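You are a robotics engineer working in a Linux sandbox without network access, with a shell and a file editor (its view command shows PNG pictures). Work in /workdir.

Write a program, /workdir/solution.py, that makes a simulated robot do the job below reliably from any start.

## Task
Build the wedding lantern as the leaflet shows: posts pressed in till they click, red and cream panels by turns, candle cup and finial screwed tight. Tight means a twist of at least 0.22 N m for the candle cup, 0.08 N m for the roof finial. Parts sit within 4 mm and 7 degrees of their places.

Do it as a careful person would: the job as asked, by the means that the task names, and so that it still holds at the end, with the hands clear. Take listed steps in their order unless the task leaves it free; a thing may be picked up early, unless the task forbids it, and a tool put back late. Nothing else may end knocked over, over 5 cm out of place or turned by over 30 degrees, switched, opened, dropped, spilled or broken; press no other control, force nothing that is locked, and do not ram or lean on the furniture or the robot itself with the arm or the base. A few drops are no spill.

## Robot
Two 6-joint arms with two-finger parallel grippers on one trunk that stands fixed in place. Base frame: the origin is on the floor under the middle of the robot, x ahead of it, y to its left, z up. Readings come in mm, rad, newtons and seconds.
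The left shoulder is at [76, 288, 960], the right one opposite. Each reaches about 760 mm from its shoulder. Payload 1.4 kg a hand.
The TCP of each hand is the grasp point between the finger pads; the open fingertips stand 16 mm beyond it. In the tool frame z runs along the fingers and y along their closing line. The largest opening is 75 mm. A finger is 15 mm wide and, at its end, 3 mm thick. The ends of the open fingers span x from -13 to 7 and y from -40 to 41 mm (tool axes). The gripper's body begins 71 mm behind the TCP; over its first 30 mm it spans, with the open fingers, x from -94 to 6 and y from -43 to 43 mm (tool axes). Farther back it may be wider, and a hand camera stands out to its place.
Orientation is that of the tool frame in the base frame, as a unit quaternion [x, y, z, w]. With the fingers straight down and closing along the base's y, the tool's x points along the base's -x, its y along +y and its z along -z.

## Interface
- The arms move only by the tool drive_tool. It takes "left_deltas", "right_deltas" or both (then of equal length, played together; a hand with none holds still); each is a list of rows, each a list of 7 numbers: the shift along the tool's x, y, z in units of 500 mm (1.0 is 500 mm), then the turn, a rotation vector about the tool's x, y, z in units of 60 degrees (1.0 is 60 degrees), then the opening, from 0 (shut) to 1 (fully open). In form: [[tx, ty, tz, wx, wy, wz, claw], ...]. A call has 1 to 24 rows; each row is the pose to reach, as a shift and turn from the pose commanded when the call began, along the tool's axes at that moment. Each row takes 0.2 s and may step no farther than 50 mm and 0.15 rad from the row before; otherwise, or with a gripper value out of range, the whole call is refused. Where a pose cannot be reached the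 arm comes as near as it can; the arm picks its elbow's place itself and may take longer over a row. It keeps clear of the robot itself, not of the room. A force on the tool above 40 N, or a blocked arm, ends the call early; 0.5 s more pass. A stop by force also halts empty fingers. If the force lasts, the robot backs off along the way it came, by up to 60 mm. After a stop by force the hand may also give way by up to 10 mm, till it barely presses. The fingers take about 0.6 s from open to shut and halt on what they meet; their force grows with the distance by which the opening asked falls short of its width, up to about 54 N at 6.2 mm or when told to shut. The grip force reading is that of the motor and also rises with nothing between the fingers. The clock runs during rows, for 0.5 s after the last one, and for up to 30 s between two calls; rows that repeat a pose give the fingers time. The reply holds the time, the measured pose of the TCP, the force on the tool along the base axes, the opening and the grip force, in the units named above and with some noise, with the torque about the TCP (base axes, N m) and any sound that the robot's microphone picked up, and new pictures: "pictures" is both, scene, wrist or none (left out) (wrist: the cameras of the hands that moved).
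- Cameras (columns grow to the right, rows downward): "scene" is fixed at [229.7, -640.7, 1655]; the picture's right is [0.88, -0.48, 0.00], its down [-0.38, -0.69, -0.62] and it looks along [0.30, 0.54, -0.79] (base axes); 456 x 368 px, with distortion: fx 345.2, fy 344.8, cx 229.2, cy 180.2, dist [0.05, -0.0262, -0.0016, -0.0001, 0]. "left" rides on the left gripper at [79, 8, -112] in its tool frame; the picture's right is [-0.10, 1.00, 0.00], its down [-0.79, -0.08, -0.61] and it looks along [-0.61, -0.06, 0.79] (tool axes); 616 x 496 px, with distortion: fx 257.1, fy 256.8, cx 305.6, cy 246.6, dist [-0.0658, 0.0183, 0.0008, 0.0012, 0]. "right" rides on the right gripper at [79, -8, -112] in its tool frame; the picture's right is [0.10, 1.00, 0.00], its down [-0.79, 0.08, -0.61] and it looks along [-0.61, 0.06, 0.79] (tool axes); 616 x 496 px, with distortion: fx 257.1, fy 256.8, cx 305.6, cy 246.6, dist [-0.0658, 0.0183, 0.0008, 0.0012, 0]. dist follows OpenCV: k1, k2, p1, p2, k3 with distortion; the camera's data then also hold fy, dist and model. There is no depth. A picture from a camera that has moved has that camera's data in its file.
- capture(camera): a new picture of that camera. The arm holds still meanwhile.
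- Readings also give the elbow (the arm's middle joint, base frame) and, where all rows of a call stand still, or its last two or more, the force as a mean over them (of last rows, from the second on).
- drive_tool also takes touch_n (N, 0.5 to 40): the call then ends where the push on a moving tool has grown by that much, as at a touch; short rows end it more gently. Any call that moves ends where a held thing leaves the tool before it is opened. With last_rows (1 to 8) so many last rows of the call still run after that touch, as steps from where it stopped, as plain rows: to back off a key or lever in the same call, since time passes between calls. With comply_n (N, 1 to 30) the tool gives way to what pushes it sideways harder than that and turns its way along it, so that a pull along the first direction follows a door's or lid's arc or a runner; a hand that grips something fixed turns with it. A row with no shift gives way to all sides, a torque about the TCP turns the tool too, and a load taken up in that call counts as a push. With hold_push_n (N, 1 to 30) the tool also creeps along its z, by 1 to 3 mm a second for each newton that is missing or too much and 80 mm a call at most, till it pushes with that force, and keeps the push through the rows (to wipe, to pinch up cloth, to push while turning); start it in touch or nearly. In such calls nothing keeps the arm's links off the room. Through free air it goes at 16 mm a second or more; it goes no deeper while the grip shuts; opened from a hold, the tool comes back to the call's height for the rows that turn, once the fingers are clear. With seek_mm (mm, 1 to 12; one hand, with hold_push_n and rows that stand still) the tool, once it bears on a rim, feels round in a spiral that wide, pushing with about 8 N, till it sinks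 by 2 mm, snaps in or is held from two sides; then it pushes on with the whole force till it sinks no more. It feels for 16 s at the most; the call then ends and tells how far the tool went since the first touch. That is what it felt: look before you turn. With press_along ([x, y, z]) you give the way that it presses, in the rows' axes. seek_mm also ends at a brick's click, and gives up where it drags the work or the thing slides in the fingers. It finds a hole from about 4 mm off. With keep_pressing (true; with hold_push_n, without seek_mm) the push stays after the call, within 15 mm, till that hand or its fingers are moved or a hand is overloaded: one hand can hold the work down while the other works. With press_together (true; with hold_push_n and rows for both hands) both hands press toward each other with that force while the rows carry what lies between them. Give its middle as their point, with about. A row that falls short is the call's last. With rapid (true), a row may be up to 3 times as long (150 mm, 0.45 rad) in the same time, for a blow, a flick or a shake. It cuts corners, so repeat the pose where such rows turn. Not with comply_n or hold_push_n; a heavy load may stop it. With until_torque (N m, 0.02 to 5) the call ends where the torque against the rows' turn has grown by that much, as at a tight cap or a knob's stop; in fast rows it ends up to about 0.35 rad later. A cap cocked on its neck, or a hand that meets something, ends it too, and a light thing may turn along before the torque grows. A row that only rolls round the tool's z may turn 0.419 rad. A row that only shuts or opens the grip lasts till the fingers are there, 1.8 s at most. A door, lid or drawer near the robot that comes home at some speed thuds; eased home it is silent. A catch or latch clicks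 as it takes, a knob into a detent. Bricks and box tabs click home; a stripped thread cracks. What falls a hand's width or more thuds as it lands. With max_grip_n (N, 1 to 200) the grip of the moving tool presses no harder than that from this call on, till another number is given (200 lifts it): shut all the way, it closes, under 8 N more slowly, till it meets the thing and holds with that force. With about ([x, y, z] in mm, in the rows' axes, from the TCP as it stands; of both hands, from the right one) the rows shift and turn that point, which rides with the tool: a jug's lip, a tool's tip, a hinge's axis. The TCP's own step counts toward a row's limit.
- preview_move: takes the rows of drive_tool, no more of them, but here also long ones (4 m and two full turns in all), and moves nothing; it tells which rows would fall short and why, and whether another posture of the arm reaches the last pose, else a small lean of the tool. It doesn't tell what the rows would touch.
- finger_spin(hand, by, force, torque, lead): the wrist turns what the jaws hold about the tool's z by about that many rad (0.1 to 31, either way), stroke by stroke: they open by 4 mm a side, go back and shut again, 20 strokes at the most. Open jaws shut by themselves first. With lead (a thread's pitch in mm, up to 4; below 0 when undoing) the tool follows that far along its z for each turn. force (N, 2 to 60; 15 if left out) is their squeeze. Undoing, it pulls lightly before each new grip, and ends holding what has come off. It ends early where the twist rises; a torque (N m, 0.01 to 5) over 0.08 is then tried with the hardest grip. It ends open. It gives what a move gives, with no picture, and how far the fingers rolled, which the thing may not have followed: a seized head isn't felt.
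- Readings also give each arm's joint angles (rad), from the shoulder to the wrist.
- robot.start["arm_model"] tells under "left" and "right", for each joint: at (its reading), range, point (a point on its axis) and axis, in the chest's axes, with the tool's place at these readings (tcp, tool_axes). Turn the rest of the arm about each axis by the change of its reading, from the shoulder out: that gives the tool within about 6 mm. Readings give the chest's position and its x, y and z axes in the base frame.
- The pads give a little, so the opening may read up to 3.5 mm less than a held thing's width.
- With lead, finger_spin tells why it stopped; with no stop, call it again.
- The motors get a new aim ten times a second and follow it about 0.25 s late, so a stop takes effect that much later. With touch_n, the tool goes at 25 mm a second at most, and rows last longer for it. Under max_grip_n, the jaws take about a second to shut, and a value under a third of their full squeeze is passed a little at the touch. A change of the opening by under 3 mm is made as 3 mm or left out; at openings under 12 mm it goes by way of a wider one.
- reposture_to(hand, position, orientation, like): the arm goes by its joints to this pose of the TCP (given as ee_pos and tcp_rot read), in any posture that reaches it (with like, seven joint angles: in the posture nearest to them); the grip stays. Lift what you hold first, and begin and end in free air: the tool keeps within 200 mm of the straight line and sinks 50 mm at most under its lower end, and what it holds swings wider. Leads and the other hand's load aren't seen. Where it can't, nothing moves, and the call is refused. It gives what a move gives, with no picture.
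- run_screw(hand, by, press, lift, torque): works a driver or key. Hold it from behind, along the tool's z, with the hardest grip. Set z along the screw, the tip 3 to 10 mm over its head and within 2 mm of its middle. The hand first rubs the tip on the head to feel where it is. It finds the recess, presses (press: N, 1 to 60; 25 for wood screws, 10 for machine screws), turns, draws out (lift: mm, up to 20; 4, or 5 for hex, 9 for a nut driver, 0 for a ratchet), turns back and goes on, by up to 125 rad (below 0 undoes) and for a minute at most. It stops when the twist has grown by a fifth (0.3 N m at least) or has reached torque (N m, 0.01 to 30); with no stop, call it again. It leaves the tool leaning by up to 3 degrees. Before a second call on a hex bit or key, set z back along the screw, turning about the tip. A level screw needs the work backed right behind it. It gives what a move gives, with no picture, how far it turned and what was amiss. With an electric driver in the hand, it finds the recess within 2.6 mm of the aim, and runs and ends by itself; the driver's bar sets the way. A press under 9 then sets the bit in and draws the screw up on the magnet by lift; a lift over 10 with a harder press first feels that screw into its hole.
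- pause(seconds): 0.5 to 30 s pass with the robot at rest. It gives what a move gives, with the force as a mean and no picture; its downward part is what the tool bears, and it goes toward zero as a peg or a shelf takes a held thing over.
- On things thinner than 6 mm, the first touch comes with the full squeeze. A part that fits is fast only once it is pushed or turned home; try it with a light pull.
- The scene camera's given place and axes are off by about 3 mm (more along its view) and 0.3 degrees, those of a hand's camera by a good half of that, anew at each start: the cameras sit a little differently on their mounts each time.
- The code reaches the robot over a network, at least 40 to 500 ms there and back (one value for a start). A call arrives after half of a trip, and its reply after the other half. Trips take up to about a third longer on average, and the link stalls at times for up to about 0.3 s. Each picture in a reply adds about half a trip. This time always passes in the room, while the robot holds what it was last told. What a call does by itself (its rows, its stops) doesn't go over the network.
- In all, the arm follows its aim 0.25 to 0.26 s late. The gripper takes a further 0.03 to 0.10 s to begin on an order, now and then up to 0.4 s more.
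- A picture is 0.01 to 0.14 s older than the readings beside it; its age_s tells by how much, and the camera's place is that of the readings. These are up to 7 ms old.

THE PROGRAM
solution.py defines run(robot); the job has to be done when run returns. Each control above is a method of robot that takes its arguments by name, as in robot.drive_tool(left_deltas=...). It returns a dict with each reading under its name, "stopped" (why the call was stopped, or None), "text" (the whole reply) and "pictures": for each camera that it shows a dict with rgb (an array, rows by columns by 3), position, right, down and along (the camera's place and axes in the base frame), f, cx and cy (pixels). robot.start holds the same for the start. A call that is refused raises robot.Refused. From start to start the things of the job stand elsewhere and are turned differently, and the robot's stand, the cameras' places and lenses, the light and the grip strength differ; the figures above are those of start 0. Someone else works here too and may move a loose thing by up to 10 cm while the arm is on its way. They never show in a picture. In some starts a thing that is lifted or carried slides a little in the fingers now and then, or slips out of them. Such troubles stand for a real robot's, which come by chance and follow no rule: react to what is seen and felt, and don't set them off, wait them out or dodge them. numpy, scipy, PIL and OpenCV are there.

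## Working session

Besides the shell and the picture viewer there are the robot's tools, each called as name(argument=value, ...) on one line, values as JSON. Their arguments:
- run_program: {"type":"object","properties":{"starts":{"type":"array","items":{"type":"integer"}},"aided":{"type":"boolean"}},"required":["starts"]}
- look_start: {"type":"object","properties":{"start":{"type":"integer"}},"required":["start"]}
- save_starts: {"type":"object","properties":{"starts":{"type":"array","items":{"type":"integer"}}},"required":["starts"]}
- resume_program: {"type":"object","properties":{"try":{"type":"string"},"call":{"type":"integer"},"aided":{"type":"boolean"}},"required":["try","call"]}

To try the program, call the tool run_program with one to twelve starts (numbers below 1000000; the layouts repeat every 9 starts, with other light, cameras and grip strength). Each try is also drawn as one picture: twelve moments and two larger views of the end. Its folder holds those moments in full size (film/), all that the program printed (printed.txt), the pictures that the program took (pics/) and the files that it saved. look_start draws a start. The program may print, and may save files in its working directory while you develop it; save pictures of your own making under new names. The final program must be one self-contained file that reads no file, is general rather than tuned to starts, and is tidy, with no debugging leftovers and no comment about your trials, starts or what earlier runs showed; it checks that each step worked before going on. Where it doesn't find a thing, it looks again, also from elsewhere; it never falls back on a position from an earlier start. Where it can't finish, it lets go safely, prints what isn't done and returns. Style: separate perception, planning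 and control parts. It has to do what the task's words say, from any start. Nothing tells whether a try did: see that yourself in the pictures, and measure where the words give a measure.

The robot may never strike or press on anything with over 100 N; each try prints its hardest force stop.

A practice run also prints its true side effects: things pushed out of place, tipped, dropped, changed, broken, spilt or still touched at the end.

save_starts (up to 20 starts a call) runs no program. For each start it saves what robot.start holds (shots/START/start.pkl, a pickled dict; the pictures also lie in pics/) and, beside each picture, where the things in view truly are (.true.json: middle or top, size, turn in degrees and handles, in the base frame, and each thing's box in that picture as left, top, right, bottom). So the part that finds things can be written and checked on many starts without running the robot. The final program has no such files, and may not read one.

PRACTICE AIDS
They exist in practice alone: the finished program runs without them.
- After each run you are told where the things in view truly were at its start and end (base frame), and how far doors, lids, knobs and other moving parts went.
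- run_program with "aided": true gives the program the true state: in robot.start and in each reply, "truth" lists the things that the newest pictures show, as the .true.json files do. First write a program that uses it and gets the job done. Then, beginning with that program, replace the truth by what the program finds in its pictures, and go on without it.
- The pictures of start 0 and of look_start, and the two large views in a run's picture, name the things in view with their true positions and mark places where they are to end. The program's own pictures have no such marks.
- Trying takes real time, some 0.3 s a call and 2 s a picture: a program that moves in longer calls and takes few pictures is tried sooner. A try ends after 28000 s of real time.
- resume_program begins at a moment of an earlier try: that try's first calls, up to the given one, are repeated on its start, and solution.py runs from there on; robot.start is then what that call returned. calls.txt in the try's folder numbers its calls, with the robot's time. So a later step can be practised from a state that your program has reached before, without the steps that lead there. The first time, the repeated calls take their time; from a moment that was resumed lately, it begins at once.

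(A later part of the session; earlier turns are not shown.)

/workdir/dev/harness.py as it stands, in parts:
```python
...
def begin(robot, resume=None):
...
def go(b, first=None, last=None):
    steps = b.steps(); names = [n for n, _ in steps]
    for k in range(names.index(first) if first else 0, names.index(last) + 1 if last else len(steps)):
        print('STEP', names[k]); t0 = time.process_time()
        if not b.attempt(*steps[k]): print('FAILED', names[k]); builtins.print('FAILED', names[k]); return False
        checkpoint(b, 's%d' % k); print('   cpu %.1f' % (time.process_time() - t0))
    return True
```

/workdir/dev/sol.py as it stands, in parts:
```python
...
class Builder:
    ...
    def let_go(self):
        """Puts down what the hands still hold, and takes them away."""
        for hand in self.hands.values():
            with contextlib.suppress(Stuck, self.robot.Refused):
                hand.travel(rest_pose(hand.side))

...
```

```bash
cd /workdir; cat src/g_job.py
```

```text
# ======================================================================================
# The job
# ======================================================================================

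class Builder:
    """Carries out the leaflet's steps, each of which is checked and, if need be, tried again."""

    ATTEMPTS = 7

    def __init__(self, robot):
        self.robot, self.world = robot, World(robot.start)
        self.hands = {side: Hand(robot, self.world, side) for side in SIDES}
        self.failures = 0                   # of the present step
        self.watcher = None                 # the idle hand, while its camera watches the other one
        self.table = Table(View(self.world, "scene", robot.start["pictures"]["scene"]))

    def steps(self):
        world, step = self.world, functools.partial
        cup, finial = (world.cup, CUP, world.deck, level(z=HUB_TOP)), (world.finial, FINIAL, world.roof, level(z=ROOF_HUB_TOP))
        return [("finding the parts", self.survey),
                ("the deck", self.put_deck),
                ("the candle cup", step(self.screw_on, *cup)),
                ("the candle", step(self.install, world.candle, CANDLE, world.cup, level(z=CUP_FLOOR))),
                ("bringing the lantern within reach", self.draw_near),
                ("checking that the candle cup is tight", step(self.screw_on, *cup)),
                *[(post.name, step(self.put_post, post)) for post in world.posts],
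                *[(panel.name, step(self.put_panel, panel)) for panel in world.panels],
                ("the crown", step(self.install, world.crown, CROWN, world.deck, level(z=CROWN_SEAT))),
                ("the roof", step(self.install, world.roof, ROOF, world.crown, level(z=ROOF_SEAT))),
                ("the finial", step(self.screw_on, *finial))]

    def build(self):
        steps = self.steps()
        while steps and self.attempt(*steps[0]):
            steps.pop(0)
        self.let_go()
        print("Not done: " + ", ".join(name for name, _ in steps) if steps else "The lantern is built.")

    def attempt(self, name, action):
        for self.failures in range(self.ATTEMPTS):
            try:
                self.take_stock()
                action()
                return True
            except (Stuck, self.robot.Refused) as trouble:
                print(f"{name}: {trouble}")
        return False

    def take_stock(self):
        """Notes what has left the fingers."""
        for hand in self.hands.values():
            thing = hand.load()
            if thing and hand.set_opening(0, hand.squeeze) < 1.5:
                thing.attach(None)
                self.world.lose(thing)

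    def let_go(self):
        """Puts down what the hands still hold, and takes them away."""
        for hand in self.hands.values():
            with contextlib.suppress(Stuck, self.robot.Refused):
                hand.travel(rest_pose(hand.side))

    # Finding things

    def outlooks(self, near=None):
        """Views of the table from one place after another, those nearest to a place first."""
        stands = list(OUTLOOKS)
        if near is not None:
            stands.sort(key=lambda stand: math.dist(stand[1][:3, 3], near))
        for side, tool in stands:
            hand = self.hands[side]
            self.make_way(hand)
            hand.travel(tool)
            yield hand.view()

    def survey(self):
        world = self.world
        view = View(world, "scene", self.robot.start["pictures"]["scene"])
        for thing in world.loose:
            if not thing.found and thing.shape.radius > 50:
                detect(view, thing)
        for count, view in enumerate(self.outlooks(), 1):
            observe(view)
            if all([thing.found or detect(view, thing) for thing in world.loose]) and count >= 3:
                return
        raise Stuck("not found: " + ", ".join(thing.name for thing in world.loose if not thing.found))

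    def find(self, thing):
        """Searches for a thing that isn't where it was."""
        last = thing.place
        for view in self.outlooks(last):
            observe(view)
            if detect(view, thing, last, (160, 160)) or detect(view, thing):
                return
        raise Stuck(f"the {thing.name} isn't found")

    # Moving things

    def other(self, hand):
        return self.hands[SIDES[hand.side == "left"]]

    def views(self, hand):
        return [eye.view() for eye in (hand, self.watcher) if eye]

    def look(self, hand, *first):
        """The things that new pictures show where they are believed to be."""
        return {thing for view in self.views(hand) for thing, seen in observe(view, first).items() if seen}

    def make_way(self, hand):
        other, self.watcher = self.other(hand), None
        if math.dist(other.arm.place, rest_pose(other.side)[:3, 3]) > 40:
            other.travel(rest_pose(other.side))

    def reach_for(self, hand, thing, grip, how):
        """Brings the open fingers round a thing."""
        self.make_way(hand)
        hand.travel(shifted(thing.pose @ grip, Z * 30), opening=how.opening)
        thing.root.loosen(spread(0, 0.5 * bool(thing.root.shape.period), 1.0, 0))
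        view = hand.view()
        if observe(view, [thing])[thing] is False:
            last = thing.root.place
            if thing.parent is None:
                self.world.lose(thing)
                detect(view, thing, last, (130, 130))
            raise Stuck(f"the {thing.name} isn't where it was")
        hand.learn_lag()
        hand.slide(shifted(thing.pose @ grip, Z * 3), 8)
        hand.look(thing)
        hand.learn_lag()
        hand.settle(thing.pose @ grip)

    def pick(self, thing, how, goal, sides=SIDES):
        """Takes a thing in a grip that suits its goal, unless a hand has it, and tells which hand."""
        for hand in self.hands.values():
            if hand.load() is thing:
                return hand
        if not thing.found:
            self.find(thing)
        side, grip = plan_transfer(self.world, thing, how, goal, sides)
        if side is None:
            raise Stuck(f"no grip reaches the {thing.name}")
        hand = self.hands[side]
        self.reach_for(hand, thing, grip, how)
        width = hand.set_opening(0, how.squeeze)
        if not -4.5 < width - how.width < 3:
            hand.set_opening(how.opening)
            hand.slide(shifted(hand.arm.pose, Z * 30), 8)
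            raise Stuck(f"the fingers missed the {thing.name}")
        take_hold(hand.arm, thing, grip)
        hand.slide(shifted(hand.arm.pose, Z * how.lift), 6)
        return hand

    def tool_over(self, hand, thing, how, seat):
        """The best tool pose for holding a thing well over its seat."""
        rise = how.depth + 12
        tools = [goal @ inverse(thing.mean) for goal in alike(thing.shape, seat)]
        tool = Room(self.world, hand.side, [thing]).best_pose(tools, how.opening, rise, how.mouth(seat))[1]
        if tool is None:
            raise Stuck(f"the place of the {thing.name} is out of reach")
        return shifted(tool, Z * rise + seat[:3, 0] * how.outside)

    def carry(self, hand, thing, how, seat):
        """Brings the held thing over its seat, and sees on the way how it now lies in the fingers."""
        tool = self.tool_over(hand, thing, how, seat)
        if thing.shape.thin.any():
            end = thing.shape.cloud[thing.shape.cloud[:, 2] < 15]
            margins = np.vstack([apply(thing.mean, end[::4] + aside) for aside in ring(8, 0, 4)])
            tool = Room(self.world, hand.side).plain_view(tool, margins)
        hand.travel(tool, 22)
        if (how.watched or self.failures) and not self.watcher:
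            stand = plan_watch(self.world, self.other(hand).side, thing, nearest_seat(thing, seat))
            if stand is not None:
                self.other(hand).travel(stand)
                self.watcher = self.other(hand)
        views = self.views(hand)
        for view in views:
            observe(view, skipped=[thing])
        if not follow_slip(views, thing):
            raise Stuck(f"the {thing.name} doesn't show in the fingers")
        print("     held", rel(thing.mean), hand.arm.width)
        tool = self.tool_over(hand, thing, how, seat)
        if math.dist(tool[:3, 3], hand.arm.place) > 8:
            hand.travel(tool, 15)

    def line_up(self, hand, thing, base, target, slack):
        """Holds a thing at a pose in the base's frame, by picture after picture."""
        for count in range(10):
            allow_for_slip(thing, 0.05 if thing.shape.thin.any() else 0.5)
            if self.look(hand, base, thing).isdisjoint(self.world.load_of(base.root)):
                raise Stuck(f"the {base.name} isn't where it was")
            hand.learn_lag()
            tool, tip = tool_for(thing, base.pose @ target), thing.mean[:3, 3]
            miss = hand.miss(hand.leant(tool, tip), tip)
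            print("     miss %.2f" % miss, rel(inverse(base.pose @ target) @ thing.pose), "slack %.2f" % (hand.arm.mean[25] / DEG))
            if miss < slack * max(1, count / 4):
                return
            hand.settle(tool, tip)
        raise Stuck(f"the {thing.name} doesn't line up")

    def offset_in_contact(self, hand, thing, base, seat):
        """The pose of a held thing against its seat while it may bear on something."""
        with self.world.belief.on_trial():
            hand.arm.allow_for_contact()
            allow_for_slip(thing, 1.5)
            self.look(hand, base, thing)
            offset = inverse(base.pose @ seat) @ thing.pose
        print("     offset", rel(offset), hand.force())
        return offset

    def lower(self, hand, thing, goal):
        hand.slide(hand.leant(tool_for(thing, goal), thing.mean[:3, 3]), 2.5)

    def insert(self, hand, thing, how, base, seat):
        """Lets a held thing into its seat, and tells its pose against the seat."""
        hover = seat @ level(z=how.depth + 4)
        approach = [shifted(hover, seat[:3, 0] * how.outside * share + Z * 2) for share in (1, 0.5) if how.outside]
        try:
            for count, target in enumerate(approach + [hover]):
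                if count:
                    hand.settle(tool_for(thing, base.pose @ target), thing.mean[:3, 3])
                self.line_up(hand, thing, base, target, how.slack if target is hover else 1.5)
            for allowed in sorted({max(how.depth - 2, how.rest), how.rest}, reverse=True):
                self.lower(hand, thing, base.pose @ seat @ level(z=allowed - 3))
                offset = self.offset_in_contact(hand, thing, base, seat)
                if offset[2, 3] > allowed:
                    raise Stuck(f"the {thing.name} doesn't go in")
            return offset
        except Stuck:
            hand.trim = np.eye(4)
            hand.slide(shifted(hand.arm.pose, Z * max((base.pose @ hover)[2, 3] + 4 - thing.place[2], 0)), 3)
            hand.slide(shifted(hand.arm.pose, (base.pose @ seat)[:3, 0] * how.outside), 4)
            raise

    def bring(self, thing, how, base, seat, sides=SIDES):
        """Takes a thing into its seat; tells the hand that still holds it, and its pose against the seat."""
        hand = self.pick(thing, how, base.pose @ seat, sides)
        self.carry(hand, thing, how, base.pose @ seat)
        hand.said = ""
        return hand, self.insert(hand, thing, how, base, seat)

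    def release(self, hand, thing, how, base, where):
        thing.put(base, where, how.play)
        base.root.loosen(spread(0, 0.2, 0.3, 0))
        hand.set_opening(how.opening)
        hand.slide(shifted(hand.arm.pose, Z * 28), 8)
        views = self.views(hand)
        for view in views:
            observe(view, [base], skipped=[thing])
        if how is PANEL:
            height = follow_lean(views, thing)
            print("     placed", height, rel(inverse(where) @ thing.mean))
            if height > PANEL_PROUD:
                thing.loosen(spread(1, 2, 2, 1))
                raise Stuck(f"the {thing.name} stands proud")
        elif [track(view, [thing])[thing] for view in views].count(False) == len(views):
            print("   ?? missed after release")

    def install(self, thing, how, base, seat, sides=SIDES):
        hand, offset = self.bring(thing, how, base, seat, sides)
        self.release(hand, thing, how, base, seat @ level(yaw=nearest_alike(thing.shape, yaw_of(offset), how.keyed)))

    def set_aside(self, thing, how, side, site):
        """Puts a thing down on a free spot, near the arm that will need it."""
        spots = (level(*spot) for spot in plan_spots(self.world, self.table, thing, side, site))
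        spot = next((spot for spot in spots if plan_transfer(self.world, thing, how, spot)[0]), None)
        if spot is None:
            raise Stuck(f"there is no free spot for the {thing.name}")
        hand = self.pick(thing, how, spot)
        self.carry(hand, thing, how, spot)
        hand.settle(tool_for(thing, spot @ level(z=6)), thing.mean[:3, 3])
        hand.slide(tool_for(thing, spot @ level(z=-3)), 3)
        thing.put(None, level(*thing.place[:2], TABLE_Z, yaw_of(thing.pose)), spread(0.1, 2, 2, 0.2))
        hand.set_opening(how.opening)
        hand.slide(shifted(hand.arm.pose, Z * 35), 8)
        hand.look(thing)

    # The leaflet's steps

    def put_deck(self):
        world = self.world
        yaw = corner_yaw(plan_site(world, self.table)) - yaw_of(world.foot.pose)
        self.install(world.deck, DECK, world.foot, level(z=FOOT_TOP, yaw=yaw))

    def draw_near(self):
        """Slides the lantern by its cup to where the arms reach all of it."""
        world = self.world
        site = plan_site(world, self.table)
        for _ in range(3):
            if math.dist(site, world.foot.place) < 9 and abs(wrap(corner_yaw(site) - yaw_of(world.deck.pose), np.pi / 3)) < 7 * DEG:
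                break
            for thing, how, side in ((world.finial, FINIAL, "right"), (world.roof, ROOF, "left"), (world.crown, CROWN, "left")):
                if in_the_way(thing, world.foot.place, site):
                    self.set_aside(thing, how, side, site)
            self.drag(site)

    def drag(self, site):
        world = self.world
        yaw = yaw_of(world.deck.pose)
        move = level(*site, yaw + wrap(corner_yaw(site) - yaw, np.pi / 3)) @ inverse(level(*world.foot.place, yaw))
        side, grip = plan_transfer(world, world.cup, CUP, move @ world.cup.pose, ["right"])
        if side is None:
            raise Stuck("no grip reaches the candle cup")
        hand = self.hands[side]
        self.reach_for(hand, world.cup, grip, CUP)
        hand.set_opening(0)
        in_hand = inverse(hand.arm.pose) @ world.foot.pose
        try:
            hand.haul(move @ hand.arm.pose)
        finally:
            end = hand.arm.pose @ in_hand
            world.foot.put(None, level(*end[:2, 3], TABLE_Z, yaw_of(end)), spread(0.1, 3, 5, 0.3))
            hand.set_opening(CUP.opening)
        hand.slide(shifted(hand.arm.pose, Z * 30), 8)
        hand.look(world.deck)

    def put_post(self, post):
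        """Presses a post into the farthest free hole till it clicks."""
        deck = self.world.deck
        taken = [other.place for other in self.world.posts if other.parent is deck and other is not post]
        holes = [hole for hole in map(hole_pose, range(6)) if all(math.dist((deck.pose @ hole)[:3, 3], place) > 20 for place in taken)]
        hole = max(holes, key=lambda hole: reach("right", (deck.pose @ hole)[:3, 3]))
        hand, _ = self.bring(post, POST, deck, hole, ["right"])
        for force in (8, 15, 21, 25, 28):
            if "snap" not in hand.said:
                hand.press(hand.leant(tool_for(post, deck.pose @ hole), post.mean[:3, 3]), force, post.place)
        if "snap" not in hand.said:
            hand.slide(tool_for(post, deck.pose @ hole @ level(z=POST.depth + 8)), 3)
            raise Stuck(f"the {post.name} doesn't click")
        self.release(hand, post, POST, deck, hole)

    def put_panel(self, panel):
        self.install(panel, PANEL, self.world.deck, slot_pose(PANEL_SLOTS[self.world.panels.index(panel)]), ["right"])

    def screw_on(self, thing, how, base, seat):
        """Sets a part on its thread, unless it is there, and turns it stroke by stroke till it is tight."""
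        if thing.parent is not base:
            hand, offset = self.bring(thing, how, base, seat, ["right"])
            axis = (base.pose @ seat)[:3, 3]
            with contextlib.suppress(Stuck):
                hand.sweep([level(*axis, -angle) @ level(*-axis) @ shifted(hand.arm.pose, -Z) for angle in np.arange(5, 35, 5) * DEG])
            self.release(hand, thing, how, base, seat @ level(z=offset[2, 3]))
        hand = self.hands["right"]
        stroke = plan_stroke(self.world, hand.side, thing, how.height, how.opening)
        print("   stroke", len(stroke), stroke[0][1] / DEG)

        def grips(sunk=0.0):
            return [grip_pose(thing.place + Z * (how.height - sunk), *angles) for angles in stroke]

        self.reach_for(hand, thing, inverse(thing.pose) @ grips()[0], how)
        heights, tight = [], False
        while not tight:
            heights.append((inverse(seat) @ thing.mean)[2, 3])
            print("   height %.2f" % heights[-1], rel(base.pose))
            if len(heights) > 9 and heights[-9] - heights[-1] < 0.5:
                thing.attach(None)
                raise Stuck(f"the thread of the {thing.name} doesn't catch")
            hand.set_opening(0)
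            if heights[-1] > 1.3:
                hand.sweep(grips(1.0)[1:])
            else:
                tight = hand.wind(grips(1.0)[1:], how.torque)
            hand.set_opening(how.opening)
            if not tight:
                hand.sweep(grips()[::-2] + grips()[:1])
                thing.loosen(spread(0.1, 0, 0.1, 0.4))
                base.root.loosen(spread(0, 1, 0.3, 0))
                hand.look(base, thing)
                hand.learn_lag()
                hand.settle(grips()[0])
        thing.put(base, seat, spread(0.2, 0, 0.2, 0.2))
        base.root.loosen(spread(0, 3, 1, 0))
        hand.slide(shifted(hand.arm.pose, Z * 30), 8)
        hand.look(base, thing)


def run(robot):
    Builder(robot).build()
```

```bash
cd /workdir/dev; ls; cat harness.py x.py build.py ed.py show.py; ls ../runs
```

```text
ba.pkl
ba.py
base.py
boxfit.py
build.py
cams3.pkl
dv.py
e1.py
e2.py
e3.py
ed.py
edge.py
geo.py
harness.py
ik.py
kin.py
masks.pkl
sheet.py
show.py
sol.py
sol_old.py
t.py
t2.py
t3.py
t3b.py
t4.py
t5.py
t6.py
t7.py
t8.py
t9.py
util.py
x.py
# ---------------------------------------------------------------- development harness
import pickle, time, os, glob, traceback, re as _re
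np.set_printoptions(precision=1, suppress=True, linewidth=200)
import builtins
_LOG = open('log.txt', 'w')
def print(*a): builtins.print(*a, file=_LOG, flush=True)
class Rec:
    def __init__(s, robot): s.r = robot; s.start = robot.start; s.Refused = robot.Refused; s.n = 0; s.calls = []; s.truth = {}; s.verbose = False
    def __getattr__(s, k):
        f = getattr(s.r, k)
        def g(**a):
            r = f(**a); s.n += 1; s.last = r
            s.calls.append((k, a, {x: y for x, y in r.items() if x != 'pictures'}))
            extra = [l for l in r['text'].split('\n') if not _re.match(r'(time_s|left_|right_|chest|left joints|right joints|stops so far|stopped in row)', l)]
            if (extra and k != 'capture') or r['stopped']: print('   #%d' % s.n, k, r['stopped'], extra)
            return r
        return g
LOOKS = []
def snapshot(w):
    fr = w.belief.frames
    return dict(P=w.belief.covariance.astype(np.float64).copy(), means=w.belief.means(), parents=[fr.index(f.parent) if f.parent else None for f in fr],
                found=[t.found for t in w.things], arms={k: (a.reading, a.angles, a.width) for k, a in w.arms.items()})
def restore(w, s):
    fr = w.belief.frames
    if len(s['P']) != len(w.belief.covariance):
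        keep = np.concatenate([f.slots[:len(m)] if m.ndim == 1 else f.slots for f, m in zip(fr, s['means'])]); w.belief.covariance[np.ix_(keep, keep)] = s['P']
        w.belief.restore([np.r_[m, f.mean[len(m):]] if m.ndim == 1 else m for f, m in zip(fr, s['means'])])
    else: w.belief.covariance = s['P'].copy(); w.belief.restore(s['means'])
    for f, p in zip(fr, s['parents']): f.parent = None if p is None else fr[p]
    for t, f in zip(w.things, s['found']): t.found = f
    for k, a in w.arms.items(): a.reading, a.angles, a.width = s['arms'][k]; a.motor = a.angles[0]; a.cached = None, None
def rel(T): return '[%.1f %.1f %.1f | %.1f %.1f %.1f]' % (*T[:3, 3], *(turn_vector(T) / DEG))
_observe, _view = observe, Hand.view
def _v(self, camera=None):
    v = _view(self, camera); name = v.name; r = REC.last; v.n = REC.n
    LOOKS.append(dict(n=REC.n, name=name, pic=r['pictures'][name], snap=snapshot(self.world), truth=r.get('truth'))); return v
Hand.view = _v
def observe(view, first=(), skipped=()):
    t0 = time.process_time(); before = {t: inverse(view.camera.pose) @ t.pose for t in first}
    seen = _observe(view, first, skipped); o = ''
    for t in first:
        ol = Outline(view, t)
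        if len(ol): ol.search(2)
        d = (inverse(view.camera.pose) @ t.pose - before[t])[:3, 3]
        o += ' %s %s n%d a%.2f d%s' % (t.name, seen.get(t), len(ol), ol.agreement() if len(ol) else 0, view.camera.pose[:3, :3] @ d)
    print('  look #%d %s%s seen %d missed %s %.1fs' % (getattr(view, 'n', 0), view.name, o, sum(x is True for x in seen.values()), [t.name for t, x in seen.items() if x is False], time.process_time() - t0))
    if LOOKS and LOOKS[-1]['n'] == getattr(view, 'n', 0): LOOKS[-1]['first'] = [t.name for t in first]; LOOKS[-1]['after'] = view.world.belief.means()
    return seen
def checkpoint(b, name):
    print('== checkpoint', name, 'call', REC.n, 't', b.hands['left'].reply['time_s'], b.hands['right'].reply['time_s'])
    pickle.dump(dict(snap=snapshot(b.world), hands={k: (h.aim, h.trim, h.opening) for k, h in b.hands.items()}, n=REC.n, extra={k: (v.__dict__ if k == 'table' and v else v) for k, v in b.__dict__.items() if k not in ('robot', 'world', 'hands', 'eyes', 'watcher')}, start=START), open('cp_%s.pkl' % name, 'wb'))
def begin(robot, resume=None):
    global REC, START
    REC = Rec(robot); START = robot.start; LOOKS.clear()
    if resume:
        c = pickle.load(open(glob.glob('/workdir/runs/%03d_*/cp_%s.pkl' % resume)[0], 'rb')); START = REC.start = c['start']; REC.n = c['n']; REC.last = robot.start
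    b = Builder(REC)
    if resume:
        restore(b.world, c['snap']); b.__dict__.update({k: v for k, v in c['extra'].items() if k != 'table'})
        for k, h in b.hands.items(): h.aim, h.trim, h.opening = c['hands'][k]; h.reply = robot.start; h.aim_is_sure = True
    return b
def finish():
    for l in LOOKS: l['snap']['P'] = l['snap']['P'].astype(np.float32)
    pickle.dump(dict(start=START, looks=LOOKS, calls=REC.calls), open('log.pkl', 'wb'))
def run(robot):
    try: script(robot)
    except Exception: print(traceback.format_exc()); builtins.print(traceback.format_exc()[-600:])
    finish()
def tr(h, *names): return [(t['name'], t['centre'], t['yaw'], t['tilt']) for t in h.reply.get('truth', []) if any(n in t['name'] for n in names)]
def go(b, first=None, last=None):
    steps = b.steps(); names = [n for n, _ in steps]
    for k in range(names.index(first) if first else 0, names.index(last) + 1 if last else len(steps)):
        print('STEP', names[k]); t0 = time.process_time()
        if not b.attempt(*steps[k]): print('FAILED', names[k]); builtins.print('FAILED', names[k]); return False
        checkpoint(b, 's%d' % k); print('   cpu %.1f' % (time.process_time() - t0))
    return True
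def script(robot):
    b = begin(robot, (21, 's20')); w = b.world; h = b.hands['right']
    w.crown.put(w.deck, level(z=CROWN_SEAT), CROWN.play); w.roof.put(w.crown, level(z=ROOF_SEAT), spread(.5, 2, 1.5, .7)); w.foot.loosen(spread(0, .5, 1, 0))
    b.hands['left'].arm.allow_for_contact(); b.hands['left'].slide(shifted(b.hands['left'].arm.pose, Z * 10))
    FINIAL.torque = 0.6; b.ATTEMPTS = 2
    _w = Hand.wind
    def wind(self, targets, torque):
        if not hasattr(b, 'cp'): b.cp = 0
        b.cp += 1; checkpoint(b, 'wind%d' % b.cp); r = _w(self, targets, torque); print(tr(h, 'finial', 'roof', 'foot'))
        return r or b.cp > 6 or 'crack' in self.said
    Hand.wind = wind
    go(b, 'the finial')
import glob,sys,os
def source(): return ''.join(open(f).read() for f in sorted(glob.glob('/workdir/src/*.py'))).rstrip()+'\n'
if __name__=='__main__':
    s=source(); open('/workdir/dev/sol.py','w').write(s)
    if len(sys.argv)>1:
        if sys.argv[1]!='final': s+=''.join('\n\n'+open('/workdir/dev/'+f+'.py').read() for f in sys.argv[1:])
        open('/workdir/solution.py','w').write(s)
class F:
    def __init__(s,k):
        import glob; s.p=glob.glob(f'/workdir/src/{k}*.py')[0]; s.s=open(s.p).read()
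    def rep(s,a,b):
        assert s.s.count(a)==1,(s.s.count(a),a); s.s=s.s.replace(a,b); return s
    def cut(s,a,b,new):
        assert s.s.count(a)==1,(s.s.count(a),a); i=s.s.index(a); j=s.s.index(b,i+len(a)) if b else len(s.s); s.s=s.s[:i]+new+s.s[j:]; return s
    def __enter__(s): return s
    def __exit__(s,e,*a):
        if e is None: open(s.p,'w').write(s.s)
from util import *
import argparse
a=argparse.ArgumentParser(); a.add_argument('run',type=int); a.add_argument('n',nargs='+',type=int); a.add_argument('-c',type=int,default=2); a.add_argument('-s',type=float,default=1.25); a.add_argument('-k',type=int,nargs=4); a.add_argument('-r',action='store_true'); a.add_argument('-p',action='store_true'); a.add_argument('-z'); a.add_argument('-w',type=int,default=100); a.add_argument('-g',type=float,default=.8)
a=a.parse_args(); L=load(a.run); ims=[]
for n in a.n:
    v=at(L,n,a.r)
    if a.r: print(n,{t.name:s for t,s in v.seen.items() if s is not None})
    if a.p: Outline.__len__=lambda s:0
    im=overlay(v,scale=a.s,gamma=a.g); k=a.k
    if a.z:
        nm,_,z=a.z.partition('@'); t=[t for t in v.world.things if t.name.startswith(nm)][0]; c=v.pixels(apply(t.pose,t.shape.middle if not z else Z*float(z)))
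        if v.name!='scene': c=np.array([615,495])-c
        k=np.maximum([c[0]-a.w,c[1]-a.w,c[0]+a.w,c[1]+a.w],0)
    if k is not None: x0,y0,x1,y1=(np.array(k)*a.s).astype(int); im=im[y0:y1,x0:x1].copy()
    ims.append(label(im,n))
grid(ims,a.c)
002_start0
003_start0
004_start0
005_start0
006_start0
007_start0
008_start0
009_start0
010_start0
011_start0
012_start0
013_start0
014_start0
015_start0
016_start0
017_start0
018_start0
019_start0
020_start0
021_start0
022_start0
```

```bash
cd /workdir/dev; cat > x.py <<'EOF'
def script(robot):
    b = begin(robot); w = b.world; h = b.hands['right']
    b.ATTEMPTS = 5
    if go(b):
        b.let_go()
EOF
python3 build.py harness x; cat util.py; ls ../runs/022_start0 | head -20; tail -40 ../runs/022_start0/log.txt
```

```text
from sol import *
import sol,pickle,json,time
np.set_printoptions(precision=2, suppress=True, linewidth=200)
def shot(i):
    s=pickle.load(open(f'/workdir/shots/{i}/start.pkl','rb')); tr={}
    for c in('scene','left','right'):
        for t in json.load(open(f'/workdir/shots/{i}/pics/000_{c}.true.json'))['things']: tr[(t['name'],tuple(t['centre']))]=t
    return s,list(tr.values())
NAMES={'lantern deck':'deck','lantern roof':'roof','lantern crown':'crown','candle cup':'cup','battery candle':'candle'}
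def truth_poses(tr):
    o={NAMES[t['name']]:level(*t['centre'][:2],740,t['yaw']*DEG) for t in tr if t['name'] in NAMES}
    P=[t for t in tr if t['name']=='wedding panel']
    if len(P)==3: o['rack']=level(*np.mean([t['centre'][:2] for t in P],0),740,P[0]['yaw']*DEG)@level(81,27)
    return o
def overlay(v,things=None,scale=2,crop=None,gamma=.8):
    im=(255*(np.clip(v.rgb[...,::-1],0,255)/255.)**gamma).astype(np.uint8); im=cv2.resize(im,None,fx=scale,fy=scale,interpolation=cv2.INTER_CUBIC); al=[]
    for t in things or v.world.known():
        o=Outline(v,t)
        if not len(o): continue
        o.search(2); ok=((np.abs(o.misses())<.8)&(o.strengths>3.5)).any(1); al.append(o.pixels)
        for p,k in zip(o.pixels,ok): cv2.circle(im,tuple(np.round(((p+.5)*scale-.5)*16).astype(int).tolist()),14,(0,255,0) if k else (255,0,255),-1,cv2.LINE_AA,4)
    if crop is not None and al:
        al=np.vstack(al); a=np.maximum((al.min(0)-crop)*scale,0).astype(int); b=((al.max(0)+crop)*scale).astype(int); im=im[a[1]:b[1],a[0]:b[0]]
    return im if v.name=='scene' else im[::-1,::-1].copy()
def grid(ims,cols=3,out='a'):
    h=max(i.shape[0] for i in ims); w=max(i.shape[1] for i in ims)
    ims=[np.pad(i,((0,h-i.shape[0]),(0,w-i.shape[1]),(0,0))) for i in ims]
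    while len(ims)%cols: ims.append(np.zeros_like(ims[0]))
    cv2.imwrite(f'/workdir/view/{out}.png',np.vstack([np.hstack(ims[i:i+cols]) for i in range(0,len(ims),cols)]))
FOOT=[(599,-68),(618,-72),(567,-82),(572,-97),(569,-97),(606,-150),(603,-55),(585,-45),(583,10)]
FIN=[(506,-158),(492,-100),(423,-119),(506,-190),(440,-129),(483,-169),(550,-177),(438,-85),(560,-101)]
def layout(i):
    s,tr=shot(i); w=World(s); tp=truth_poses(tr); tp['foot']=level(*FOOT[i%9],740); tp['finial']=level(*FIN[i%9],740)
    for n,T in tp.items(): getattr(w,n).put(None,T,np.zeros(6))
    for t in w.things: t.found=True
    for a in w.arms.values(): a.mean[:6]=np.array([0,-1.5,.5,3.4,0,0])*DEG; a.mean[18]=13
    return w
def hp(side,T):
    y=T[:3,1]; h=np.arctan2(-y[0],y[1]); return 'h%+.0f p%.0f'%(wrap(h-bearing(side,T[:3,3]))/DEG, np.arctan2(T[:3,2]@[np.cos(h),np.sin(h),0],-T[2,2])/DEG)
import glob
_h=open('/workdir/dev/harness.py').read(); exec(_h[_h.index('def snapshot'):_h.index('_observe, _view')])
def load(run):
    d=glob.glob('/workdir/runs/%03d_*'%run) if isinstance(run,int) else [run]
    L=pickle.load(open(d[0]+'/log.pkl','rb')); L['w']=World(L['start']); L['by']={l['n']:l for l in L['looks']}; L['dir']=d[0]; return L
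def at(L,n,redo=True):
    l=L['by'][n]; w=L['w']; restore(w,l['snap']); w.belief.covariance=w.belief.covariance.astype(float); v=View(w,l['name'],l['pic'])
    v.first=[t for nm in l.get('first',[]) for t in w.things if t.name==nm]
    if redo: v.seen=observe(v,v.first)
    elif 'after' in l: w.belief.restore([np.r_[m, f.mean[len(m):]] if m.ndim == 1 else m for f, m in zip(w.belief.frames, l['after'])])
    return v
def label(im,s): cv2.putText(im,str(s),(3,14),0,.5,(0,255,255),1); return im
def rect(v,T,w,z0,z1,s=8,step=5,g=.6):
    e=apply(inverse(T),v.camera.place); d=unit(np.r_[-e[:2],0]); e=np.cross(d,Z)
    a=np.arange(-w,w,1/s); z=np.arange(z1,z0,-1/s); P=apply(T,a[None,:,None]*e+z[:,None,None]*Z)
    im=cv2.remap(v.rgb,v.pixels(P).astype(np.float32),None,cv2.INTER_CUBIC)[...,::-1]; im=(255*(np.clip(im,0,255)/255.)**g).astype(np.uint8).copy()
    for k in range(int(np.ceil(z0/step)*step),int(z1),step):
        y=int((z1-k)*s); cv2.line(im,(0,y),(10,y),(0,255,255)); cv2.putText(im,str(k),(12,y+4),0,.35,(0,0,255))
    for k in range(-int(w/step)*step,int(w),step):
        x=int((k+w)*s); cv2.line(im,(x,im.shape[0]-10),(x,im.shape[0]),(0,255,255)); cv2.line(im,(x,0),(x,8),(0,255,255))
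    return im
calls.txt
film
film.png
log.pkl
log.txt
pics
printed.txt
solution.py
STEP the finial
  look #885 right finial True n49 a0.85 d[-3.8  3.6 -1.5] seen 2 missed ['post 2'] 0.2s
  look #887 right finial True n48 a0.88 d[-1.6  1.2  0.2] seen 2 missed ['post 2'] 0.2s
  look #893 right seen 1 missed [] 0.2s
     held [4.2 -0.1 16.8 | 26.3 -148.9 -6.8] 23.4
  look #894 right roof True n102 a0.90 d[-0.8  1.4  0. ] finial True n31 a0.92 d[-0.3 -0.2  0.2] seen 2 missed [] 0.3s
     miss 9.60 [7.9 -6.1 5.1 | 2.3 0.5 -10.5] slack -0.26
  look #896 right roof True n87 a0.94 d[-1.6  2.9  0.1] finial True n30 a0.83 d[ 0.1  0.1 -0.1] seen 2 missed [] 0.3s
     miss 1.93 [-0.8 -2.5 -1.9 | 0.2 0.2 -10.6] slack -0.39
  look #898 right roof True n91 a0.97 d[-0.6  0.8  0.2] finial True n30 a0.84 d[ 0.1  0.1 -0.1] seen 2 missed [] 0.2s
     miss 0.93 [0.1 -0.7 -0.0 | 0.2 -0.2 -10.6] slack -0.33
  look #900 right roof True n92 a0.95 d[-0.2  0.2 -0.1] finial True n30 a0.88 d[-0.  0. -0.] seen 2 missed [] 0.2s
     miss 0.14 [0.2 -0.1 -0.1 | 0.2 -0.2 -10.6] slack -0.28
  look #902 right roof True n87 a0.83 d[ 0.8  0.4 -1.1] finial True n30 a0.79 d[ 0.1  0.1 -0.1] seen 4 missed [] 0.2s
     offset [-1.1 0.1 9.2 | 0.8 -0.5 -10.7] [-0.7 -0.2  2.1]
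the finial: the finial doesn't go in
  look #908 right seen 0 missed ['roof', 'post 4', 'post 5'] 0.3s
  look #909 left seen 2 missed [] 0.4s
     slip? [(np.float64(0.76), 30), (0.0, 0)] [4.2 0.0 16.8 | 26.6 -149.6 -6.4]
     held [3.0 0.1 18.5 | 27.2 -152.8 -5.7] 23.4
  look #910 right roof False n96 a0.23 d[-0. -0.  0.] finial True n28 a0.73 d[ 0.3  0.1 -0.1] seen 1 missed ['roof', 'deck', 'post 4', 'post 5'] 0.4s
  look #911 left roof True n99 a0.54 d[ 0.1 -0.2 -0. ] finial None n11 a0.27 d[ 0.1  0.1 -0. ] seen 2 missed [] 0.3s
     miss 1.65 [-1.6 0.1 3.7 | 0.7 -1.8 -19.8] slack -0.27
  look #913 right roof False n87 a0.36 d[-0. -0. -0.] finial True n28 a0.92 d[-0.1 -0.   0.1] seen 1 missed ['roof', 'deck', 'post 4', 'post 5'] 0.4s
  look #914 left roof False n95 a0.29 d[0. 0. 0.] finial None n11 a0.27 d[0. 0. 0.] seen 0 missed ['roof', 'crown'] 0.3s
the finial: the roof isn't where it was
FAILED the finial
```

run_program(starts=[1,2], aided=true)

```text
start 1: the program ran to its end; ended at 990 s after 640 calls; force stops 0; side effects: lant panel is still touched; picture: runs/023_start1/film.png
truly, at the start (base frame, mm): lantern deck middle [561.0, 153.0, 756.0], turned -98.0 degrees; battery candle middle [491.0, -55.0, 768.0], turned -98.0 degrees; wedding panel middle [497.0, -194.0, 803.0], turned -103.0 degrees; blossom panel middle [461.0, -351.0, 803.0], turned -103.0 degrees; wedding panel middle [485.0, -246.0, 803.0], turned -103.0 degrees; blossom panel middle [449.0, -404.0, 803.0], turned -103.0 degrees; wedding panel middle [473.0, -299.0, 803.0], turned -103.0 degrees; blossom panel middle [436.0, -457.0, 803.0], turned -103.0 degrees; lantern crown middle [623.0, 361.0, 748.0], turned -122.0 degrees; lantern roof middle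 [719.0, 133.0, 772.0], turned -97.0 degrees; candle cup middle [482.0, 8.0, 754.0], turned -101.0 degrees; lantern post middle [567.0, -210.0, 818.0], turned -103.0 degrees; lantern post middle [554.0, -262.0, 818.0], turned -103.0 degrees; lantern post middle [542.0, -315.0, 818.0], turned -103.0 degrees; lantern post middle [530.0, -367.0, 818.0], turned -103.0 degrees; lantern post middle [518.0, -420.0, 818.0], turned -103.0 degrees
truly, at the end (base frame, mm): lantern deck middle [496.0, -72.0, 786.0], turned -95.0 degrees; battery candle middle [495.0, -72.0, 846.0], turned -133.0 degrees; wedding panel middle [462.0, 26.0, 859.0], turned -125.0 degrees; blossom panel middle [461.0, -351.0, 803.0], turned -103.0 degrees; wedding panel middle [485.0, -246.0, 803.0], turned -103.0 degrees; blossom panel middle [449.0, -404.0, 803.0], turned -103.0 degrees; wedding panel middle [473.0, -299.0, 803.0], turned -103.0 degrees; blossom panel middle [436.0, -457.0, 803.0], turned -103.0 degrees; lantern crown middle [623.0, 361.0, 748.0], turned -122.0 degrees; lantern roof middle [719.0, 133.0, 772.0], turned -97.0 degrees; candle cup middle [496.0, -72.0, 817.0], turned -111.0 degrees; lantern post middle [548.0, -48.0, 841.0], turned -55.0 degrees; lantern post middle [501.0, -14.0, 841.0], turned -75.0 degrees; lantern post middle [543.0, -105.0, 841.0], turned -76.0 degrees; lantern post middle [448.0, -38.0, 841.0], turned -55.0 degrees; lantern post middle [490.0, -130.0, 841.0], turned -65.0 degrees
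FAILED red panel 1

start 2: the program ran to its end; ended at 140 s after 74 calls; force stops 0; side effects: none; picture: runs/023_start2/film.png
truly, at the start (base frame, mm): lantern deck middle [486.0, 120.0, 756.0], turned -97.0 degrees; battery candle middle [584.0, 36.0, 768.0], turned -113.0 degrees; wedding panel middle [440.0, -194.0, 803.0], turned -91.0 degrees; blossom panel middle [439.0, -356.0, 803.0], turned -91.0 degrees; wedding panel middle [440.0, -248.0, 803.0], turned -91.0 degrees; blossom panel middle [438.0, -410.0, 803.0], turned -91.0 degrees; wedding panel middle [439.0, -302.0, 803.0], turned -91.0 degrees; blossom panel middle [438.0, -464.0, 803.0], turned -91.0 degrees; lantern crown middle [529.0, 313.0, 748.0], turned -109.0 degrees; lantern roof middle [686.0, 192.0, 772.0], turned -99.0 degrees; candle cup middle [424.0, 10.0, 754.0], turned -104.0 degrees; lantern post middle [511.0, -194.0, 818.0], turned -91.0 degrees; lantern post middle [511.0, -248.0, 818.0], turned -91.0 degrees; lantern post middle [510.0, -302.0, 818.0], turned -91.0 degrees; lantern post middle [510.0, -356.0, 818.0], turned -91.0 degrees; lantern post middle [509.0, -410.0, 818.0], turned -91.0 degrees
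truly, at the end (base frame, mm): lantern deck middle [567.0, -84.0, 786.0], turned -149.0 degrees; battery candle middle [584.0, 36.0, 768.0], turned -113.0 degrees; wedding panel middle [440.0, -194.0, 803.0], turned -91.0 degrees; blossom panel middle [439.0, -356.0, 803.0], turned -91.0 degrees; wedding panel middle [440.0, -248.0, 803.0], turned -91.0 degrees; blossom panel middle [438.0, -410.0, 803.0], turned -91.0 degrees; wedding panel middle [439.0, -302.0, 803.0], turned -91.0 degrees; blossom panel middle [438.0, -464.0, 803.0], turned -91.0 degrees; lantern crown middle [529.0, 313.0, 748.0], turned -109.0 degrees; lantern roof middle [686.0, 192.0, 772.0], turned -99.0 degrees; candle cup middle [567.0, -84.0, 822.0], turned -148.0 degrees; lantern post middle [511.0, -194.0, 818.0], turned -91.0 degrees; lantern post middle [511.0, -248.0, 818.0], turned -91.0 degrees; lantern post middle [510.0, -302.0, 818.0], turned -91.0 degrees; lantern post middle [510.0, -356.0, 818.0], turned -91.0 degrees; lantern post middle [509.0, -410.0, 818.0], turned -91.0 degrees
FAILED the candle cup
```

```bash
cd /workdir/runs; cat 023_start2/log.txt | cut -c1-220
```

```text
STEP finding the parts
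  look #5 left seen 2 missed [] 0.4s
  look #8 right seen 11 missed [] 0.5s
  look #10 right seen 4 missed [] 0.2s
  look #13 left seen 5 missed [] 0.2s
== checkpoint s0 call 13 t 36.6 31.4
   cpu 7.9
STEP the deck
  look #18 right deck True n251 a0.94 d[ 2.2 -0.9  0.9] seen 4 missed [] 0.3s
  look #20 right deck True n216 a0.93 d[ 0.4 -0.   0.4] seen 4 missed [] 0.2s
  look #26 right seen 4 missed [] 0.2s
     slip? [(np.float64(0.44), 189)] [17.9 -0.0 31.7 | 36.4 -135.8 -13.3]
the deck: the deck doesn't show in the fingers
  look #30 right seen 4 missed [] 0.2s
  look #31 left seen 4 missed [] 0.2s
     slip? [(np.float64(0.47), 189), (np.float64(0.79), 203)] [17.2 -0.0 31.0 | 36.4 -135.8 -13.3]
     held [17.0 0.3 32.4 | 40.5 -135.0 -14.1] 29.1
  look #32 right foot True n33 a0.87 d[ 0.1  0.  -0. ] deck True n193 a0.63 d[-0.2  0.   0. ] seen 5 missed [] 0.2s
  look #33 left foot True n109 a0.87 d[ 0.1 -0.2 -0. ] deck True n201 a0.82 d[ 0.2 -0.1 -0.1] seen 5 missed [] 0.2s
     miss 3.48 [-4.4 2.9 2.6 | 0.3 1.5 -64.6] slack 0.16
  look #35 right foot True n32 a0.90 d[0.3 0.4 0.3] deck True n192 a0.70 d[-0.1  0.   0. ] seen 5 missed [] 0.3s
  look #36 left foot True n107 a0.83 d[ 0.1 -0.1 -0. ] deck True n203 a0.84 d[ 0.2 -0.1 -0.1] seen 5 missed [] 0.2s
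     miss 2.31 [-4.1 -0.1 -2.9 | -0.2 1.1 -61.0] slack 0.15
  look #38 right foot True n32 a0.85 d[ 0.1  0.3 -0.2] deck True n194 a0.80 d[-0.1  0.   0. ] seen 4 missed [] 0.2s
  look #39 left foot True n107 a0.84 d[ 0.1 -0.1 -0. ] deck True n203 a0.83 d[ 0.2 -0.  -0. ] seen 5 missed [] 0.2s
     miss 1.24 [-1.8 -0.3 -1.9 | -0.1 0.3 -60.8] slack 0.09
  look #41 right foot True n33 a0.88 d[ 0.2 -0.4 -0.2] deck True n195 a0.83 d[-0.1  0.   0. ] seen 4 missed [] 0.2s
  look #42 left foot True n107 a0.86 d[ 0.  -0.1 -0. ] deck True n203 a0.82 d[ 0.2 -0.  -0.1] seen 5 missed [] 0.2s
     miss 0.55 [-0.9 0.3 -0.7 | -0.2 0.3 -60.4] slack 0.08
  look #44 right foot True n31 a0.67 d[-3.3  0.8  1.7] deck True n195 a0.91 d[-0.1  0.   0. ] seen 3 missed ['candle'] 0.2s
  look #45 left foot True n103 a0.84 d[ 0.  -0.2  0.2] deck True n202 a0.76 d[-0.7 -0.3  1.2] seen 5 missed [] 0.2s
     offset [0.4 -2.5 35.8 | -0.2 0.0 -59.9] [-3.5 -1.8 -1.3]
  look #47 right foot False n48 a0.50 d[ 0.1  0.6 -0.5] deck True n190 a0.92 d[ 0.  0. -0.] seen 4 missed ['foot'] 0.3s
  look #48 left foot True n51 a0.71 d[ 0.1 -0.1  0.1] deck True n195 a0.94 d[ 0.2 -0.2 -0.1] seen 5 missed [] 0.2s
     offset [-0.1 -0.6 0.9 | -0.6 -0.0 -60.4] [-0.7  0.5 -1.4]
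  look #51 right foot None n17 a0.59 d[ 0.2 -0.1 -0.5] seen 2 missed [] 0.2s
  look #52 left foot None n61 a0.77 d[ 0.  -0.1  0.1] seen 3 missed [] 0.1s
== checkpoint s1 call 52 t 103.3 102.3
   cpu 6.2
STEP the candle cup
  look #56 right candle cup True n97 a0.92 d[-1.4 -0.3 -0.6] seen 4 missed [] 0.2s
  look #58 right candle cup True n99 a0.98 d[ 0.5 -0.9  0.2] seen 4 missed [] 0.2s
  look #63 right seen 3 missed [] 0.2s
     held [11.2 0.1 27.3 | 51.7 -141.9 -13.9] 38.8
  look #64 right deck True n213 a0.97 d[-0. -0.  0.] candle cup True n84 a0.91 d[ 0.1  0.  -0. ] seen 4 missed [] 0.2s
     miss 2.72 [-1.6 -2.0 6.2 | -0.8 0.6 10.3] slack -0.04
  look #66 right deck True n203 a0.96 d[0.1 0.4 0.4] candle cup True n84 a0.95 d[-0.1 -0.   0. ] seen 4 missed [] 0.2s
     miss 1.35 [-1.9 -2.0 -2.9 | -0.3 0.3 10.3] slack 0.03
  look #68 right deck True n213 a0.97 d[ 0.1 -0.4 -0.3] candle cup True n84 a0.93 d[-0.2 -0.1  0.1] seen 4 missed [] 0.2s
     miss 0.32 [0.0 0.5 1.3 | -0.0 -0.0 10.3] slack -0.03
  look #70 right deck True n200 a0.98 d[-0.1  0.3 -0.3] candle cup True n85 a0.89 d[-0.7 -0.3 -0. ] seen 4 missed [] 0.3s
     offset [-0.4 -1.1 5.5 | -0.4 0.3 10.1] [2.9 0.7 3.2]
  look #74 right deck True n193 a0.96 d[0.7 1.8 1. ] seen 5 missed [] 0.3s
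   stroke 17 25.0
the candle cup: a place is out of reach
   stroke 17 25.0
the candle cup: a place is out of reach
   stroke 17 25.0
the candle cup: a place is out of reach
   stroke 17 25.0
the candle cup: a place is out of reach
   stroke 17 25.0
the candle cup: a place is out of reach
FAILED the candle cup
```

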